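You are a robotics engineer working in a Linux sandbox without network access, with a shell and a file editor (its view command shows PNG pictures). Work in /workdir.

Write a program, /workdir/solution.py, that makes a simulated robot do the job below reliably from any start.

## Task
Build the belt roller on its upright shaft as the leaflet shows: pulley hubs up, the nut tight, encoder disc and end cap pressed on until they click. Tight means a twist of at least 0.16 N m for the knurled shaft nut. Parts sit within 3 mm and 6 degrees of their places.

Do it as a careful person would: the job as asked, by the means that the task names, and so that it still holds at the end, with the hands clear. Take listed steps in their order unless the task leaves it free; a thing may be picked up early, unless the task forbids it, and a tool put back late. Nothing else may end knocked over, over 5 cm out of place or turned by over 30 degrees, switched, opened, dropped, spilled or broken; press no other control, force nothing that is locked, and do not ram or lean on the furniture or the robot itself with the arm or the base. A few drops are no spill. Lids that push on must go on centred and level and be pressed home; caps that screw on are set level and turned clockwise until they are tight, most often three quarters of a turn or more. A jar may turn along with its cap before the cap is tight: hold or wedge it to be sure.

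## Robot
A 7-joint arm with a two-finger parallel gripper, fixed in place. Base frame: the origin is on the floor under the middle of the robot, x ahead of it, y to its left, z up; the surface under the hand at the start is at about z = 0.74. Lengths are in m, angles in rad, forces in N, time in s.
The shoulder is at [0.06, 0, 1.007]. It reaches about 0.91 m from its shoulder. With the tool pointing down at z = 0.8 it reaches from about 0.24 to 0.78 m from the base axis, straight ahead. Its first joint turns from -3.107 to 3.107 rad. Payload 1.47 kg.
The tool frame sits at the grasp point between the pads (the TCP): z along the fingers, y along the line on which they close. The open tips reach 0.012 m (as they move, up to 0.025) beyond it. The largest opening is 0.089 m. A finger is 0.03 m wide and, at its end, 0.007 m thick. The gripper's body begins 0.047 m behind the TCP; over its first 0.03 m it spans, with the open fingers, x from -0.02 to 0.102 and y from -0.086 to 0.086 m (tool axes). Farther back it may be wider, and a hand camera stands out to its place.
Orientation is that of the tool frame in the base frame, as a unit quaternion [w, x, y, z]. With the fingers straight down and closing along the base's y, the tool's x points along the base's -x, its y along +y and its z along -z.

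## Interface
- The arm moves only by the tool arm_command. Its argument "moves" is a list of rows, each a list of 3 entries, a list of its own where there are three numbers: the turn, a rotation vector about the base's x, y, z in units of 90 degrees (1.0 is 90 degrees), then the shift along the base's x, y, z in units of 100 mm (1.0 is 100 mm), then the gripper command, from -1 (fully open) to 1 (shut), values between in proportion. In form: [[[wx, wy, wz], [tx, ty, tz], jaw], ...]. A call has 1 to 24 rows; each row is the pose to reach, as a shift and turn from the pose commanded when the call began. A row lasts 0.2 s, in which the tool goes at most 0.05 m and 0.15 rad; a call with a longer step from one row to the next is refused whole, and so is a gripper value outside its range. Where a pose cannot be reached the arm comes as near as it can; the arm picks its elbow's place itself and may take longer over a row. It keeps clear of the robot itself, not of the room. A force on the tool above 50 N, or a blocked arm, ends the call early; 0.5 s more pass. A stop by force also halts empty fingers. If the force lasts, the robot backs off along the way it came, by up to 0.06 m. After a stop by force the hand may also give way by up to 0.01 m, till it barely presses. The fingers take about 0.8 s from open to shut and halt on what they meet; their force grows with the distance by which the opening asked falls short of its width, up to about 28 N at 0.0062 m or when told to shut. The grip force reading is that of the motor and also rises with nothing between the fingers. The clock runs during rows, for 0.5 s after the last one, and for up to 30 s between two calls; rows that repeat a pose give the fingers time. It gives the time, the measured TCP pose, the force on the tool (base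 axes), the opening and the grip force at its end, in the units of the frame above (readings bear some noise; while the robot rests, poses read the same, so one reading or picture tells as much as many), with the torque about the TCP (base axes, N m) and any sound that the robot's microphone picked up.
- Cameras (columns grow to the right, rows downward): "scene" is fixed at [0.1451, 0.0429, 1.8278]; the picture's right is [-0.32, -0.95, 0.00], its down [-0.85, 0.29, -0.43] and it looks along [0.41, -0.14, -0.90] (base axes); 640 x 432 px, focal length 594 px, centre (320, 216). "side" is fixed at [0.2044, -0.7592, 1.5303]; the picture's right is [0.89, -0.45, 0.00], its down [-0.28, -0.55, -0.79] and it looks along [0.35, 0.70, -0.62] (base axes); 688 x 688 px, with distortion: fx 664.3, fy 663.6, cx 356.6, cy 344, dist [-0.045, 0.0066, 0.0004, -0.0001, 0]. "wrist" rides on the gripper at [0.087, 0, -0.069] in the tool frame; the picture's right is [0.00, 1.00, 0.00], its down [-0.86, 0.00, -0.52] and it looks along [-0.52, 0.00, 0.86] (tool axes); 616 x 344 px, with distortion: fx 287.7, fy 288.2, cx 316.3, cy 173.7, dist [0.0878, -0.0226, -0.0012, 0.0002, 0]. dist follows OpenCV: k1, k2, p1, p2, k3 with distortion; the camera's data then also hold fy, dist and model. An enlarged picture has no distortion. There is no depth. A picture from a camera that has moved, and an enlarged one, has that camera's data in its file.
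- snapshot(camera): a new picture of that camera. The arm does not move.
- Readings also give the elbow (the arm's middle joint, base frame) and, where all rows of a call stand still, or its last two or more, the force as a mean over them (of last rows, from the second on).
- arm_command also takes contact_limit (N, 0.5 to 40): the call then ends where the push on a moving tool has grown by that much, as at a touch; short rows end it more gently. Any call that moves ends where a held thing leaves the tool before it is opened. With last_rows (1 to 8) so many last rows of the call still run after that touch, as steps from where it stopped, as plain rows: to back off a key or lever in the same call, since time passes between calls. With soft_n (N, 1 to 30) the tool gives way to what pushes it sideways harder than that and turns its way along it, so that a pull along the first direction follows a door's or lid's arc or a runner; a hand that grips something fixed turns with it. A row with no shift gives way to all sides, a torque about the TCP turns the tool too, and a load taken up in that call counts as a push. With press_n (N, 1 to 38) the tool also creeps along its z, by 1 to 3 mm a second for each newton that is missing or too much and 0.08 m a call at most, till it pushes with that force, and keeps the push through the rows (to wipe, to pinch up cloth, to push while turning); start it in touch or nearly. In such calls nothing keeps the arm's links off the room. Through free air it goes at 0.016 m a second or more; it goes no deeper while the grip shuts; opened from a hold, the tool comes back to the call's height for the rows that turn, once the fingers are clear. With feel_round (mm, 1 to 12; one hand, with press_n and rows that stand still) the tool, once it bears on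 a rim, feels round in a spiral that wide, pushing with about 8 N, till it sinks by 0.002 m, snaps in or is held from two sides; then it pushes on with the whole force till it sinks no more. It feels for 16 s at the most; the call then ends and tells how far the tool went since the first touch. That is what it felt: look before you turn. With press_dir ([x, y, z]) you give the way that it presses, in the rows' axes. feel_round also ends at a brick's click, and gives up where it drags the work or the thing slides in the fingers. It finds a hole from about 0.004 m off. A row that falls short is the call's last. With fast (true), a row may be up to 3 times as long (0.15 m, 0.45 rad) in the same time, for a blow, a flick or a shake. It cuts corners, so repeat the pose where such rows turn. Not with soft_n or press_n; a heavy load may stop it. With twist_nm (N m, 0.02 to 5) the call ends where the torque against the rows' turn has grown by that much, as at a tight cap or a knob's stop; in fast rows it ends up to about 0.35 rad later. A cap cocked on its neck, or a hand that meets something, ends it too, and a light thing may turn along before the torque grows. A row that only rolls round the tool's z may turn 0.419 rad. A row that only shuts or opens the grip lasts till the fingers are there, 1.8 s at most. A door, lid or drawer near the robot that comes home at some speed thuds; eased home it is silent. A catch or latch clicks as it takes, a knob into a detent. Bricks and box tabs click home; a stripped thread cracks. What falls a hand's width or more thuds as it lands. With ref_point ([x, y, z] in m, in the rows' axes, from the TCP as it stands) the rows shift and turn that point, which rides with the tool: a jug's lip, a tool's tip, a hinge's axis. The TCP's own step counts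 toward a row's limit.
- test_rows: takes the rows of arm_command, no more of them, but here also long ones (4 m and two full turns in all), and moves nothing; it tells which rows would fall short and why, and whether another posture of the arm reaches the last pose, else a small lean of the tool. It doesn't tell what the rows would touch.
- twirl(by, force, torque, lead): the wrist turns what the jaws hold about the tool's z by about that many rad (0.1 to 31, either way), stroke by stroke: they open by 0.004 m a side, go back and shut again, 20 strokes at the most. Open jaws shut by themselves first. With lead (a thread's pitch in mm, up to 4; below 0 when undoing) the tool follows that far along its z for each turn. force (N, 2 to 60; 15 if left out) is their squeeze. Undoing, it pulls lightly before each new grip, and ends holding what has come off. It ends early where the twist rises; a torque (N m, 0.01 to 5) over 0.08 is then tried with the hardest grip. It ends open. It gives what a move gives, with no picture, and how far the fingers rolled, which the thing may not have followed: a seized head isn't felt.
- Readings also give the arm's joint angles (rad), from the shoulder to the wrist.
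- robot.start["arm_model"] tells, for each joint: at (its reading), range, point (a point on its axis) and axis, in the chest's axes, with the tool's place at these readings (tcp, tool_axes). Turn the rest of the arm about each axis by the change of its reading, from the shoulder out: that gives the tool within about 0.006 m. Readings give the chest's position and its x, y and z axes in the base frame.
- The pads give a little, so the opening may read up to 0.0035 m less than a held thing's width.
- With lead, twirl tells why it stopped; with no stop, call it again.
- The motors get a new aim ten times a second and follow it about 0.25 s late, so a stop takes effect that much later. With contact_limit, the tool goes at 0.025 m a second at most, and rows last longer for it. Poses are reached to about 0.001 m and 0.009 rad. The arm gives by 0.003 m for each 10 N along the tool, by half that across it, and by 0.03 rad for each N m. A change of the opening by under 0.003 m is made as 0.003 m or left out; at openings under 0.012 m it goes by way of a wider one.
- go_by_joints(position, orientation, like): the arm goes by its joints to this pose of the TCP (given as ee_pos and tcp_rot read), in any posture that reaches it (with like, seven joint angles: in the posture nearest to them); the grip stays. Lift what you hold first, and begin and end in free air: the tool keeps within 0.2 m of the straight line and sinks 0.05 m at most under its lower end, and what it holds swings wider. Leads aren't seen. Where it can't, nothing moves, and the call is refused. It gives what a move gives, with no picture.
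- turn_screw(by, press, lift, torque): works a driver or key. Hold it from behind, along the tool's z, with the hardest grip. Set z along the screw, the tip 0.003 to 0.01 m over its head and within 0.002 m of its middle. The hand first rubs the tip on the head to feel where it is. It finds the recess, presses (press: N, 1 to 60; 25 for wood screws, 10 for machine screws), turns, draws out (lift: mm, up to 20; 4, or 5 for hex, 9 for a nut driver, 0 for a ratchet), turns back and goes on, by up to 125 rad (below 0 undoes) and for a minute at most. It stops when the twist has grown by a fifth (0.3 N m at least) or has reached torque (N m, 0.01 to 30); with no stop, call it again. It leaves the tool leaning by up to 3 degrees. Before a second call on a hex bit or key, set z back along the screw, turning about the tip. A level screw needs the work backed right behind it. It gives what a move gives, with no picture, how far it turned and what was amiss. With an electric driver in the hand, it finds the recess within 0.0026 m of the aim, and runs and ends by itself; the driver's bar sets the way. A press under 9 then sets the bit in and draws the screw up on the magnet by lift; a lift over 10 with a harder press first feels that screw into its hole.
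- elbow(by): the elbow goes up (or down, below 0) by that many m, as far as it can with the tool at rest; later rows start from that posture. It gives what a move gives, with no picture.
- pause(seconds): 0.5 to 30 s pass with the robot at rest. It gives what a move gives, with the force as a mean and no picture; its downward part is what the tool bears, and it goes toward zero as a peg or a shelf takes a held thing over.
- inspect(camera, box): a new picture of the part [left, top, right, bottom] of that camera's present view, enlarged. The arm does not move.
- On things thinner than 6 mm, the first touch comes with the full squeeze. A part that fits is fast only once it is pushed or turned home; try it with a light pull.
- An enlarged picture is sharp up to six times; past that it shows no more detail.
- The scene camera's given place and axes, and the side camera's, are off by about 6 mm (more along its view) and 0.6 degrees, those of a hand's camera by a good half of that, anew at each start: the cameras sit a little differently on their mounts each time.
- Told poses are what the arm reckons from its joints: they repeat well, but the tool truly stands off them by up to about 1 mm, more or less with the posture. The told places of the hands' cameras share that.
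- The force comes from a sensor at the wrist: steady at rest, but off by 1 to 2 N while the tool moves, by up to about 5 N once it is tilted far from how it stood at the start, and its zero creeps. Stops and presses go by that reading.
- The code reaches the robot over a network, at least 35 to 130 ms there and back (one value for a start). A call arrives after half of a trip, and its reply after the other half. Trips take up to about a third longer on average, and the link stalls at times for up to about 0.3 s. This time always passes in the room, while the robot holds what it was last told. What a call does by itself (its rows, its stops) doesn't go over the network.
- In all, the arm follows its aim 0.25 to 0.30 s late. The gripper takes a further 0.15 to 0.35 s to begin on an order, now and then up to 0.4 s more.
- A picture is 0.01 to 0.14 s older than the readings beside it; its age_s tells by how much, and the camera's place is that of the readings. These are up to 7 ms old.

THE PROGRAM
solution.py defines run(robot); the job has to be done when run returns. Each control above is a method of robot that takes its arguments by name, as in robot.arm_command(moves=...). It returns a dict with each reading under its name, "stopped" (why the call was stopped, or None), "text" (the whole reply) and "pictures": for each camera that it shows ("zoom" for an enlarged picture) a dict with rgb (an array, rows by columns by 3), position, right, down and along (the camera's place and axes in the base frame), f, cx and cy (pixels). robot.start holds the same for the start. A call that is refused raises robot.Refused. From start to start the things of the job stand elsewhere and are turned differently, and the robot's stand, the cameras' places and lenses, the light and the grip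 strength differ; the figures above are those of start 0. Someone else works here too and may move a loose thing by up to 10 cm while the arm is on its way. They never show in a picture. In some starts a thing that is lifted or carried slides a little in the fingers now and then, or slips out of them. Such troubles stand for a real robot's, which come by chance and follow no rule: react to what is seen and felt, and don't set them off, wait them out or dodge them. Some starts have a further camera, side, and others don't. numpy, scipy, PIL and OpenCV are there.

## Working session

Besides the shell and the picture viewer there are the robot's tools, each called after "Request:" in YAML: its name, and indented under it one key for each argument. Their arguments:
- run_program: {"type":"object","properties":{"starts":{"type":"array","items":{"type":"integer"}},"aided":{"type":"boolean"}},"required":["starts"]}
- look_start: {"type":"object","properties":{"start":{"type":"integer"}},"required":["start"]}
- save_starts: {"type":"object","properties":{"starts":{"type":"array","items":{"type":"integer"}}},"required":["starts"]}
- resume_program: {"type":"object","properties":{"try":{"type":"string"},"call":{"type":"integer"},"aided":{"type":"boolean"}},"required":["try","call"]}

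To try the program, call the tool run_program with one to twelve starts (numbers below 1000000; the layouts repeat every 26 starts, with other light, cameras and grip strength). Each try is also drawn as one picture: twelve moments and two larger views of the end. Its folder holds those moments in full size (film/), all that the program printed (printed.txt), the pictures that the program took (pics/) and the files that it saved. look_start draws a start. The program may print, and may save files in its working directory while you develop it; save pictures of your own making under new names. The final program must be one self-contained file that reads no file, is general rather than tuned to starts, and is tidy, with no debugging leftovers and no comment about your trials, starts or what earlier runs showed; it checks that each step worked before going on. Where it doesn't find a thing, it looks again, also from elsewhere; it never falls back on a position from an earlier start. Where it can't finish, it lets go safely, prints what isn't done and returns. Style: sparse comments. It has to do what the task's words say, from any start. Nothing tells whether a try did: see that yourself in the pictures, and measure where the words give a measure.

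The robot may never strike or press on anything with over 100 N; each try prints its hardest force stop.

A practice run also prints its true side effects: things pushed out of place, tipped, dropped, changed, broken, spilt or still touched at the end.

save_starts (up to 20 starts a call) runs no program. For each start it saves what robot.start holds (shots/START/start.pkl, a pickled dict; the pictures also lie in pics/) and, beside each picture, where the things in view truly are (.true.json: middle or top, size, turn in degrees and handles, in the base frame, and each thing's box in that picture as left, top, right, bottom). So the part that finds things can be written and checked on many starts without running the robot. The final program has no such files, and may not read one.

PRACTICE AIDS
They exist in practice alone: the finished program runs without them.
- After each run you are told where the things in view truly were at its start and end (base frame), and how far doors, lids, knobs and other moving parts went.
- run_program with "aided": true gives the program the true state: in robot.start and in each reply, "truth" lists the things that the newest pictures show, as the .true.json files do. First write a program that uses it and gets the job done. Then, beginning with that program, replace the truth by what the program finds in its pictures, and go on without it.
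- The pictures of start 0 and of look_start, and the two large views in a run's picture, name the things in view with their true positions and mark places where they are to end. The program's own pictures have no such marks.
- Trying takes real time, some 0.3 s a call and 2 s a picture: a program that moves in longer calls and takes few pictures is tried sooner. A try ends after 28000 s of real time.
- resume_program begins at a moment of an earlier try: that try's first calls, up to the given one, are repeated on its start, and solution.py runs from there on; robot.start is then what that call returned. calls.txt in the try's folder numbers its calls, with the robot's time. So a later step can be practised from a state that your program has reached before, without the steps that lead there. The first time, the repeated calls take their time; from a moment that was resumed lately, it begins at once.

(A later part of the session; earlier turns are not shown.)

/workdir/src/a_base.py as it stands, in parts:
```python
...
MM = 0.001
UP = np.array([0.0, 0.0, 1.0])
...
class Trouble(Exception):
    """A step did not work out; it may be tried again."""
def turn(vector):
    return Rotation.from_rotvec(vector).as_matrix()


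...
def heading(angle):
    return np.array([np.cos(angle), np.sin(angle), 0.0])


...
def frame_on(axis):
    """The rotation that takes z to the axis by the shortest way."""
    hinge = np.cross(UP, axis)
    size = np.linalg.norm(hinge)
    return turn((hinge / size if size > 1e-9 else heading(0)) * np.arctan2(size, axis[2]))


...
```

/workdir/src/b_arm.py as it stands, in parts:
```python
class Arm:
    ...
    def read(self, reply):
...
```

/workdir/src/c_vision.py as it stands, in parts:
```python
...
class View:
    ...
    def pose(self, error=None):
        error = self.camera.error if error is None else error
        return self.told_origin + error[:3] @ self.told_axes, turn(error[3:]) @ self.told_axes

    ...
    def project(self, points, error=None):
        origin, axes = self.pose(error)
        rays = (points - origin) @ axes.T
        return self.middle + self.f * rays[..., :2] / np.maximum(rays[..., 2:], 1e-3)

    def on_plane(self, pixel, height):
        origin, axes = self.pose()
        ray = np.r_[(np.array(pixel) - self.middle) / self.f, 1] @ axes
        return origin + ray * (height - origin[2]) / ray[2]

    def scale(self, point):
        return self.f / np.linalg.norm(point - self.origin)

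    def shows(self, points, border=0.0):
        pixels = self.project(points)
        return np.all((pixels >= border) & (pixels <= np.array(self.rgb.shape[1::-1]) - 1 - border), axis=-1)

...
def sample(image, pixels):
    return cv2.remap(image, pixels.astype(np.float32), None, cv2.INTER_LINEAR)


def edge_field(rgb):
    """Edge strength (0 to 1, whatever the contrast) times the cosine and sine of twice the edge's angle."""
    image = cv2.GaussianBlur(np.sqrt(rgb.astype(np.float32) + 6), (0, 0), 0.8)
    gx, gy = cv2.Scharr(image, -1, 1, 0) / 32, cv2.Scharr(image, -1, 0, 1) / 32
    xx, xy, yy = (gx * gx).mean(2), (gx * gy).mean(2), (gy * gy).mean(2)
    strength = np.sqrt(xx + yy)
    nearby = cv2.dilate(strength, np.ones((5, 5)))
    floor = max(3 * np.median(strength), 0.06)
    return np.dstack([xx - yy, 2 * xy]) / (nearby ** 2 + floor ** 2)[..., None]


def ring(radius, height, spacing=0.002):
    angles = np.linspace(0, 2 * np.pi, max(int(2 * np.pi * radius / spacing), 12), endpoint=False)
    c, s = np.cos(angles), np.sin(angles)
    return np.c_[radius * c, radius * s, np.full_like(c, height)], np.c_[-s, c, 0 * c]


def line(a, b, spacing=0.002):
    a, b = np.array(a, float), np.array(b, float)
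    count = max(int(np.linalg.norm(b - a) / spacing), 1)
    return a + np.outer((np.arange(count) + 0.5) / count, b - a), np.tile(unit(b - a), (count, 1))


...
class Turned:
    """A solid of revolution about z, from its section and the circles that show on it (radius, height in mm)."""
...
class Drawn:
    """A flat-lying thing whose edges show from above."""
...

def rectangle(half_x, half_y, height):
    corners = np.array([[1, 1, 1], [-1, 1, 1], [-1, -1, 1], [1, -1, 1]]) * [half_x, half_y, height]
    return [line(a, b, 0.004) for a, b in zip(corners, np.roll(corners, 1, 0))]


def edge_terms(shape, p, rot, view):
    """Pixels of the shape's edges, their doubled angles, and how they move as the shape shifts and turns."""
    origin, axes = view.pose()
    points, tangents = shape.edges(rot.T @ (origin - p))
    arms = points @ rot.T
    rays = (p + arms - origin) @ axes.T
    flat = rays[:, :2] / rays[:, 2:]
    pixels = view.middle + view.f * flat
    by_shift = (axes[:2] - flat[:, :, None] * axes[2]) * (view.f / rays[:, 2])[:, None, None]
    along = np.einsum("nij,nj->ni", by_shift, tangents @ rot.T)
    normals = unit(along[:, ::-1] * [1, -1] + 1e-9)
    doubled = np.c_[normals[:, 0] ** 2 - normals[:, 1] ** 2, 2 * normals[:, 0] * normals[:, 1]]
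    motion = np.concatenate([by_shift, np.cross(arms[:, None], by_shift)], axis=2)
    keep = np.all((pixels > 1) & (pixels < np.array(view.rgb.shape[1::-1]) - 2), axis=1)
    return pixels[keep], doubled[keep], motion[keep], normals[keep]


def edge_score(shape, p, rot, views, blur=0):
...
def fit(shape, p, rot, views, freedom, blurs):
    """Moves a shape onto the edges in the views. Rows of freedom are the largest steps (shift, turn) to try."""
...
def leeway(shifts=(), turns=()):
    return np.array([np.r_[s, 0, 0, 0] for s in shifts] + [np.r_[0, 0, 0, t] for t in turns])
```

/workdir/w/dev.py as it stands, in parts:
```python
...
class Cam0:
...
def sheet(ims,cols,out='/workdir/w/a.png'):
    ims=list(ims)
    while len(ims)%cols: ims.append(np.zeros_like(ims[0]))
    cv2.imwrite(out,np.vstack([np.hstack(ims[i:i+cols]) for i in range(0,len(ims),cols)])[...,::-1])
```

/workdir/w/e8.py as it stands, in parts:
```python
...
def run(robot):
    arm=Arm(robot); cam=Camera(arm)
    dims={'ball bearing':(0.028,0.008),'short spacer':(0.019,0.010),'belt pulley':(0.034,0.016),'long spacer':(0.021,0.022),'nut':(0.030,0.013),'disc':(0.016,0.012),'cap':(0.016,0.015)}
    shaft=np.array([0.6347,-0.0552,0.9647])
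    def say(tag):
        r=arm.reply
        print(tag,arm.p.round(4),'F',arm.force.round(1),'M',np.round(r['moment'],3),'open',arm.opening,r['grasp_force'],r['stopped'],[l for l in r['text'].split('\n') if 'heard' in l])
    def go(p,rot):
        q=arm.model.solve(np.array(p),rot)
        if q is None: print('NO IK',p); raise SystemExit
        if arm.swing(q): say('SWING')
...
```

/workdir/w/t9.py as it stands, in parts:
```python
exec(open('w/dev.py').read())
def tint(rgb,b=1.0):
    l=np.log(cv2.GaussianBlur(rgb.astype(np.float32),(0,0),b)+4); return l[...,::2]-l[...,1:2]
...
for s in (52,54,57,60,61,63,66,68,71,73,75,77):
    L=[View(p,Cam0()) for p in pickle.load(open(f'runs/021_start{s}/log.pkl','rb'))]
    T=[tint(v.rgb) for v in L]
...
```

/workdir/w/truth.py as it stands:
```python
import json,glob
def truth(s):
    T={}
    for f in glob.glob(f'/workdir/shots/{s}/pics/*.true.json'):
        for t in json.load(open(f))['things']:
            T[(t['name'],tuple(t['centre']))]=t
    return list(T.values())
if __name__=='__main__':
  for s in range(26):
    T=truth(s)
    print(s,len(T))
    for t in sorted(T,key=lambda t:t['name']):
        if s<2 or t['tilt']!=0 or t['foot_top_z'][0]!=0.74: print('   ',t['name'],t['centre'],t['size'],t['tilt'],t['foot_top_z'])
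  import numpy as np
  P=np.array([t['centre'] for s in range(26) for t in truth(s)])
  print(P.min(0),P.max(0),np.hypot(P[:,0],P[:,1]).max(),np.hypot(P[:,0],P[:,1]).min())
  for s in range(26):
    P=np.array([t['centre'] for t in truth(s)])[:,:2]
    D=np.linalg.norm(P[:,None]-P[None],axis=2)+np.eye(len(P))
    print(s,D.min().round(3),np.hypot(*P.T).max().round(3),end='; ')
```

View /workdir/w/a.png

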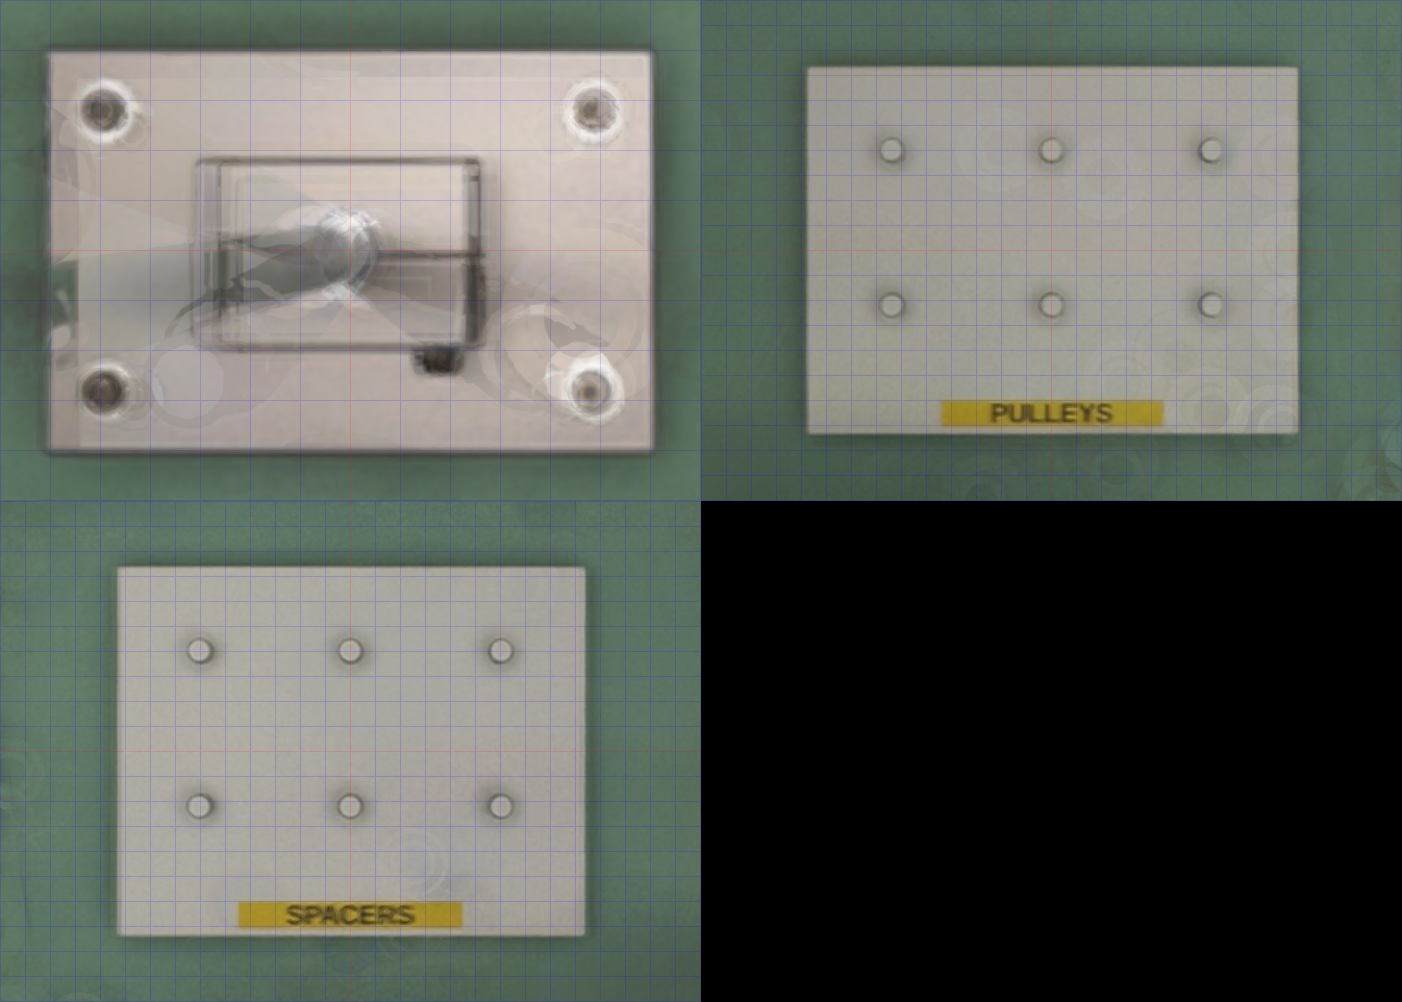

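```bash
cd /workdir && cat > src/d_shapes.py <<'EOF'


@dataclass(eq=False)
class Kind:
    """A kind of part, with its origin at half height. Bands are the walls that can be gripped: radius, from, to."""
    name: str
    colour: str
    radius: float
    height: float
    shape: Turned
    bands: np.ndarray
    two_faced: bool


def part_kind(name, colour, section, circles, bands, two_faced=False):
    radius, height = np.max(section, axis=0)
    if two_faced:
        circles = circles + [(r, height - z) for r, z in circles]
    return Kind(name, colour, radius * MM, height * MM, Turned(section, circles, height / 2),
                (np.array(bands) - [0, height / 2, height / 2]) * MM, two_faced)


def sleeve(name, colour, radius, height, circles=()):
    section = [(7.1, 0), (radius - 0.5, 0), (radius, 0.5), (radius, height - 0.5), (radius - 0.5, height),
               (7.1, height), (6.3, height - 0.8), (6.3, 0.8)]
    return part_kind(name, colour, section, [(6.3, 0.8), (radius, 0.5), *circles], [(radius, 0.5, height - 0.5)], True)


BEARING = sleeve("bearing", "red", 14, 8, [(7.1, 0), (8.8, 0), (12.2, 0), (13.5, 0)])
SHORT = sleeve("short spacer", "plain", 9.5, 10)
LONG = sleeve("long spacer", "blue", 10.5, 22)
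NUT = sleeve("nut", "yellow", 15, 13)
PULLEY = part_kind(
    "pulley", "plain",
    [(7.1, 0), (16.6, 0), (17, 0.4), (17, 2), (14, 4), (14, 5), (17, 7), (17, 8.6), (16.6, 9), (10.5, 9),
     (10.5, 15.5), (10, 16), (7.1, 16), (6.3, 15.2), (6.3, 0.8)],
    [(6.3, 0.8), (17, 0.4), (17, 2), (17, 8.6), (10.5, 9), (10.5, 15.5), (7.1, 16), (6.3, 15.2)],
    [(17, 0.4, 8.6), (10.5, 9, 15.5)])
DISC = part_kind(
    "encoder disc", "plain",
    [(4.8, 0), (20, 0), (20, 3), (8, 3), (8, 11.5), (7.5, 12), (4.8, 12), (4, 11.2), (4, 0.8)],
    [(4, 0.8), (20, 0), (20, 3), (8, 3), (8, 11.5), (4, 11.2)], [(20, 0, 3), (8, 3, 11.5)])
CAP = part_kind("end cap", "yellow", [(4, 0), (8, 0), (8, 12.3), (5, 15), (0, 15), (0, 12), (4, 12)],
                [(4, 0), (8, 0), (8, 12.3), (5, 15)], [(8, 0, 12.3)])

ORDER = [BEARING, SHORT, PULLEY, PULLEY, PULLEY, LONG, PULLEY, PULLEY, PULLEY, SHORT, BEARING, NUT, DISC, CAP]
KINDS = list(dict.fromkeys(ORDER))
SHAFT_LENGTH = 0.2247
SHAFT_SEAT = 0.034
SHAFT_TIP = Turned([(0, -60), (6, -60), (6, -25), (4, -23), (4, -0.8), (3.2, 0), (0, 0)], [(3.2, 0), (4, -0.8)], 0)


class Fixture:
    """A slab with studs (x, y, radius, top) and blocks (x, y, half x, half y, top) on it, in mm from the bench."""

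    def __init__(self, half, top, studs, blocks=(), label=None):
        self.half, self.top = np.array(half) * MM, top * MM
        self.label = label and corners(*np.array(label) * MM)
        self.solids = [(corners(0, 0, *self.half, self.top), 0.0)]
        self.solids += [(corners(*np.array(block) * MM), 0.0) for block in blocks]
        pieces = [side for outline, _ in self.solids[:2] for side in sides(outline)]
        for x, y, radius, height in np.array(studs) * MM:
            self.solids.append((np.array([[x, y, height]]), radius))
            points, tangents = ring(radius, height)
            pieces.append((points + [x, y, 0], tangents))
        self.shape = Drawn(pieces)


PLATE = Fixture((40, 60), 10, [(x, y, r, z) for x in (-28, 28) for y in (-48, 48) for r, z in ((6, 11.5), (4.3, 16))],
                [(0, 0, 18, 26, 28), (-21, -17, 4, 5, 24)])
BOARDS = [Fixture((75, half), 8, [(x, y, 5, 14) for x in (-22, 40) for y in (-step, 0, step)],
                  label=(-66, 0, 6, 46, 8)) for half, step in ((100, 64), (95, 60))]


@dataclass(eq=False)
class Thing:
    kind: object
    p: np.ndarray
    rot: np.ndarray
    score: float = 0.0

    @property
    def axis(self):
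        return self.rot[:, 2]

    def placed(self, points):
        return self.p + points @ self.rot.T


def poses_of(kind, spot, level):
    """Ways in which a part may rest near a spot: upright, leaning, on its side and upside down."""
    axes = [UP] + [turn(heading(a) * lean) @ UP for lean in (0.35, 0.75) for a in np.arange(8) * np.pi / 4]
    axes += [heading(a) for a in np.arange(6 if kind.two_faced else 12) * np.pi / 6]
    if not kind.two_faced:
        axes += [-axis for axis in axes[:1] + axes[9:17]]
    for axis in axes:
        rot = frame_on(axis)
        yield Thing(kind, np.r_[spot[:2], level - (kind.shape.rings[0] @ rot[2]).min()], rot)


def refit(part, views, blurs, shift=0.004, rise=0.004, tilt=0.15):
    freedom = leeway(np.diag([shift, shift, rise]), tilt * part.rot.T[:2])
    return Thing(part.kind, *fit(part.kind.shape, part.p, part.rot, views, freedom, blurs))


def recognise(kind, spot, level, views, enough):
    """The best fitting pose of a part near a spot. Upright is taken at once if it scores enough."""
    unit_blur = max(round(views[0].scale(spot) * MM / 1.5), 1)
    coarse, fine = [3 * unit_blur, 2 * unit_blur], [2 * unit_blur, unit_blur, 1, 0, 0]
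    upright, *others = poses_of(kind, spot, level)
    best = refit(refit(upright, views, coarse, tilt=0.02), views, fine, tilt=0.04)
    if best.score < enough:
        others = sorted((refit(part, views, coarse) for part in others),
                        key=lambda part: -edge_score(kind.shape, part.p, part.rot, views, unit_blur))
        best = max([best] + [refit(part, views, fine) for part in others[:5]], key=lambda part: part.score)
    return best
EOF
python - <<'EOF'
s=open('/workdir/src/c_vision.py').read()
a=s.index('def rectangle'); b=s.index('def edge_terms')
s=s[:a]+'''def corners(x, y, half_x, half_y, height):
    return np.array([[1, 1, 1], [-1, 1, 1], [-1, -1, 1], [1, -1, 1]]) * [half_x, half_y, height] + [x, y, 0]


def sides(outline):
    return [line(a, b, 0.004) for a, b in zip(outline, np.roll(outline, 1, 0))]


'''+s[b:]
s=s.replace('''def edge_field(rgb):''','''def tint(rgb):
    """Red and blue against green, as logarithms, so that shade and exposure drop out."""
    level = np.log(cv2.GaussianBlur(rgb.astype(np.float32), (0, 0), 1) + 4)
    return level[..., ::2] - level[..., 1:2]


def edge_field(rgb):''')
open('/workdir/src/c_vision.py','w').write(s)
EOF
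cat > src/e_bench.py <<'EOF'


MAP_CORNER = np.array([0.1, -0.8])
MAP_SIZE = (1000, 1600)
TALL = 0.275


def cells(points):
    """Row and column in a map of the bench, a millimetre each."""
    return np.clip(np.round((points[..., :2] - MAP_CORNER) / MM), 0, np.array(MAP_SIZE) - 1).astype(np.int32)


def map_points(window, height):
    rows, columns = np.mgrid[window]
    return np.dstack([MAP_CORNER[0] + rows * MM, MAP_CORNER[1] + columns * MM, np.full(rows.shape, height)])


def paint(image, points, margin, value):
    hull = cv2.convexHull(cells(points)[:, ::-1].copy())
    cv2.fillConvexPoly(image, hull, value)
    cv2.polylines(image, [np.vstack([hull, hull[:1]])], True, value, max(2 * round(margin / MM), 1))
    return image


def disc_kernel(radius):
    return cv2.getStructuringElement(cv2.MORPH_ELLIPSE, (2 * radius + 1,) * 2)


def peaks(response, least):
    return np.argwhere((response > least) & (response == cv2.dilate(response, np.ones((17, 17)))))


def ring_response(field, radius):
    rows, columns = np.mgrid[-24:25, -24:25]
    weight = np.exp(-(np.hypot(rows, columns) - radius) ** 2)
    angle = 2 * np.arctan2(rows, columns)
    return sum(cv2.filter2D(field[..., k], -1, (wave * weight / weight.sum()).astype(np.float32))
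               for k, wave in enumerate((np.cos(angle), np.sin(angle))))


class Bench:
    """What is known of the bench and of the things on it."""

    def __init__(self):
        self.level = 0.74
        self.plate = self.tip = self.mat = self.to_wall = None
        self.boards, self.parts, self.stack = [], [], []

    def seat(self):
        return self.level + SHAFT_SEAT + sum(kind.height for kind in self.stack)

    def shaft_solids(self):
        top = self.level + SHAFT_SEAT
        yield from ((self.tip[2], 0.004), (self.tip[2] - 0.023, 0.006), (top, 0.01))
        for kind in self.stack:
            yield from ((top + kind.height / 2 + high, radius) for radius, _, high in kind.bands)
            top += kind.height

    def solids(self, without=None):
        """Outlines, each with a radius to add all round. They count as solid down to the bench."""
        for fixture in [self.plate] + self.boards:
            yield from ((fixture.placed(outline), radius) for outline, radius in fixture.kind.solids)
        yield from ((np.r_[self.tip[:2], top][None], radius) for top, radius in self.shaft_solids())
        yield from ((part.placed(part.kind.shape.rings[0]), 0.0) for part in self.parts if part is not without)

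    def heights(self, margin, without=None):
        image = np.full(MAP_SIZE, self.level, np.float32)
        for points, radius in sorted(self.solids(without), key=lambda solid: solid[0][:, 2].max()):
            paint(image, points, radius + margin, points[:, 2].max())
        image[self.to_wall <= margin] = self.level + TALL
        return image

    def from_above(self, view, height):
        """The view laid onto the map: its window there, the picture and which cells it shows."""
        rows, columns = view.rgb.shape[:2]
        reach = cells(np.array([view.on_plane((u, v), height) for u in (0, columns) for v in (0, rows)]))
        window = tuple(slice(low, high + 1) for low, high in zip(reach.min(0), reach.max(0)))
        points = map_points(window, height)
        return window, sample(view.rgb, view.project(points)), view.shows(points, 2)

    def is_bare(self, rgb):
        return np.linalg.norm(tint(rgb) - self.mat, axis=-1) < 0.11

    def find_fixtures(self, views):
        self.mat = np.median([tint(view.rgb)[::4, ::4] for view in views], axis=(0, 1, 2))
        bare, seen = np.zeros(MAP_SIZE, bool), np.zeros(MAP_SIZE, bool)
        for view in views:
            window, rgb, shown = self.from_above(view, self.level + 0.004)
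            bare[window] |= shown & self.is_bare(rgb)
            seen[window] |= shown
        self.boards = list(self.find_slabs(~bare, BOARDS, views))
        self.plate = self.plate or next(self.find_slabs(~bare, [PLATE], views), None)
        if self.plate is None:
            raise Trouble("the shaft's base is not in sight")
        if self.tip is None:
            self.tip = self.plate.p + UP * SHAFT_LENGTH
        wall = (~bare).astype(np.uint8)
        wall[:cells(np.array([0.36, 0]))[0]] = 0
        for fixture in [self.plate] + self.boards:
            paint(wall, fixture.placed(fixture.kind.solids[0][0]), 0.008, 0)
        wall = cv2.morphologyEx(wall, cv2.MORPH_OPEN, np.ones((51, 51)))
        self.to_wall = cv2.distanceTransform(1 - wall, cv2.DIST_L2, 5) * MM

    def find_slabs(self, covered, kinds, views):
        step, half = 4, kinds[0].half
        coarse = covered[::step, ::step].astype(np.float32)
        offsets = np.dstack(np.mgrid[-36:37, -36:37]) * step * MM
        yaws, responses = np.radians(np.arange(-90, 90, 3)), []
        for yaw in yaws:
            out = (np.abs(offsets @ turn(UP * yaw)[:2, :2]) - half).max(-1)
            body, rim, round_it = out < 0, np.abs(out + 0.006) < 0.006, np.abs(out - 0.008) < 0.006
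            kernel = (body / body.sum() + rim / rim.sum()) / 2 - round_it / round_it.sum()
            responses.append(cv2.filter2D(coarse, -1, kernel.astype(np.float32)))
        best, turned = np.max(responses, axis=0), np.argmax(responses, axis=0)
        freedom = leeway(np.diag([0.006, 0.006, 0.001]), [0.04 * UP])
        for cell in sorted(peaks(best, 0.73), key=lambda cell: -best[tuple(cell)])[:len(kinds)]:
            p = np.r_[MAP_CORNER + cell * step * MM, self.level]
            yield max((Thing(kind, *fit(kind.shape, p, turn(UP * (yaws[turned[tuple(cell)]] + flip)), views,
                                        freedom, [5, 3, 2, 1, 1, 0])) for kind in kinds for flip in (0, np.pi)),
                      key=lambda thing: thing.score + 0.03 * thing.rot[0, 0])

    def colours(self, rgb):
        red, blue = np.moveaxis(tint(rgb) - self.mat - [0.23, 0.09], -1, 0)
        return {"red": (red > 0.22) & (blue > -0.25), "blue": blue > 0.3, "yellow": blue < -0.45}

    def behind_shaft(self, view, points):
        """Which points the shaft, or what is on it, hides in this view."""
        hidden = np.zeros(points.shape[:-1], bool)
        rays = (view.origin - points)[..., :2] / (view.origin - points)[..., 2:]
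        aside = self.tip[:2] - points[..., :2]
        nearest = np.sum(aside * rays, -1) / (np.sum(rays * rays, -1) + 1e-9)
        for top, radius in self.shaft_solids():
            rise = np.clip(nearest, 0, top - points[..., 2])
            hidden |= np.linalg.norm(aside - rays * rise[..., None], axis=-1) < radius + 0.002
        return hidden

    def spots(self, view):
        """Places in a view where a part may be: strength, colour and point."""
        window, rgb, shown = self.from_above(view, self.level + 0.011)
        points = map_points(window, self.level + 0.011)
        fixed, label = np.zeros(MAP_SIZE, np.uint8), np.zeros(MAP_SIZE, np.uint8)
        for fixture in [self.plate] + self.boards:
            paint(fixed, fixture.placed(fixture.kind.solids[0][0]), 0.003, 1)
        for board in self.boards:
            paint(label, board.placed(board.kind.label), 0.002, 1)
        usable = shown & (self.to_wall[window] > 0.008) & ~self.behind_shaft(view, points)
        masks, grey = self.colours(rgb), cv2.cvtColor(rgb, cv2.COLOR_RGB2GRAY)
        masks["yellow"] &= label[window] == 0
        masks["plain"] = (~self.is_bare(rgb) & (fixed[window] == 0)) | (grey < 0.5 * cv2.medianBlur(grey, 61))
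        responses = [(colour, cv2.GaussianBlur((mask & usable).astype(np.float32), (0, 0), 9), 0.08)
                     for colour, mask in masks.items()]
        field = edge_field(rgb)
        responses += [("plain", (ring_response(field, outer) + ring_response(field, inner)) * usable, 0.45)
                      for outer, inner in ((17, 10.5), (9.5, 6.5), (20, 8))]
        for colour, response, least in responses:
            for row, column in peaks(response, least):
                if view.shows(points[row, column], 12):
                    yield response[row, column], colour, points[row, column]

    def views_of(self, point, views):
        clear = [view for view in views if view.shows(point, 0.012 * view.scale(point))
                 and not self.behind_shaft(view, point)]
        return sorted(clear, key=lambda view: -view.scale(point))[:3]

    def colour_of(self, part, view):
        points = part.p + part.kind.radius * np.dstack(np.mgrid[-14:15, -14:15] / 16) @ view.pose()[1][:2]
        inside = np.linalg.norm(points - part.p, axis=-1) < 0.9 * part.kind.radius
        shares = {colour: mask[inside].mean() for colour, mask in
                  self.colours(sample(view.rgb, view.project(points))).items()}
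        return max(shares, key=dict(shares, plain=0.2).get) if max(shares.values()) > 0.2 else "plain"
EOF
cat > w/t10.py <<'EOF'
exec(open('w/dev.py').read())
NAMES={'ball bearing':BEARING,'short spacer':SHORT,'long spacer':LONG,'belt pulley':PULLEY,'knurled shaft nut':NUT,'encoder disc':DISC,'shaft end cap':CAP}
ims=[]
for s in (52,54,57,60,61,63,66,68,71,73,75,77):
    L=[View(p,Cam0()) for p in pickle.load(open(f'runs/021_start{s}/log.pkl','rb'))]
    for v in L: v.rgb=v.rgb[:-14]
    t0=time.time(); b=Bench(); b.find_fixtures(L); t1=time.time()
    S=[x for v in L for x in b.spots(v)]; t2=time.time()
    T=truth(s%26)
    miss=[(t['name'],t['tilt']) for t in T if not any(c==NAMES[t['name']].colour and np.linalg.norm(p[:2]-t['centre'][:2])<0.014 for _,c,p in S)]
    extra=[(c,p[:2].round(2).tolist(),round(float(w),2)) for w,c,p in S if min(np.linalg.norm(p[:2]-t['centre'][:2]) for t in T)>0.025]
    print(s,round(t1-t0,1),round(t2-t1,1),len(S),[round(float(f.score),2) for f in [b.plate]+b.boards],[BOARDS.index(f.kind) for f in b.boards],'miss',miss,'extra',len(extra))
    H=b.heights(0.002); im=np.clip((H-0.74)*4000+40,0,255).astype(np.uint8); im=np.dstack([im]*3)
    for w,c,p in S: cv2.circle(im,tuple(cells(p)[::-1].tolist()),5,{'red':(255,0,0),'blue':(0,80,255),'yellow':(255,255,0),'plain':(0,255,0)}[c],-1)
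    for t in T: cv2.circle(im,tuple(cells(np.array(t['centre']))[::-1].tolist()),17,(255,0,255),2)
    ims.append(cv2.resize(im[150:900,130:1470][::-1,::-1],None,fx=.47,fy=.47,interpolation=cv2.INTER_AREA))
sheet(ims,3)
EOF
python w/t10.py
```

```text
52 1.4 1.9 299 [0.33, 0.5, 0.6] [0, 1] miss [] extra 125
54 1.3 1.8 225 [0.26, 0.46, 0.52] [0, 1] miss [] extra 94
57 1.2 1.8 264 [0.27, 0.46, 0.47] [1, 1] miss [('belt pulley', 0)] extra 109
60 1.3 1.8 222 [0.29, 0.59, 0.48] [0, 1] miss [] extra 76
61 1.1 1.7 219 [0.3, 0.47, 0.43] [0, 1] miss [] extra 58
63 1.2 1.7 247 [0.34, 0.46, 0.39] [0, 1] miss [] extra 80
66 1.1 1.6 242 [0.38, 0.55, 0.45] [0, 1] miss [('ball bearing', 0)] extra 88
68 1.1 1.6 408 [0.27, 0.37, 0.37] [0, 1] miss [] extra 282
71 1.1 1.6 230 [0.26, 0.48, 0.41] [0, 1] miss [] extra 94
73 1.1 1.7 233 [0.31, 0.47, 0.64] [0, 1] miss [] extra 90
75 1.2 1.7 223 [0.33, 0.46, 0.44] [0, 1] miss [] extra 55
77 1.2 1.7 183 [0.29, 0.6, 0.6] [0, 0] miss [('short spacer', 0)] extra 48
```

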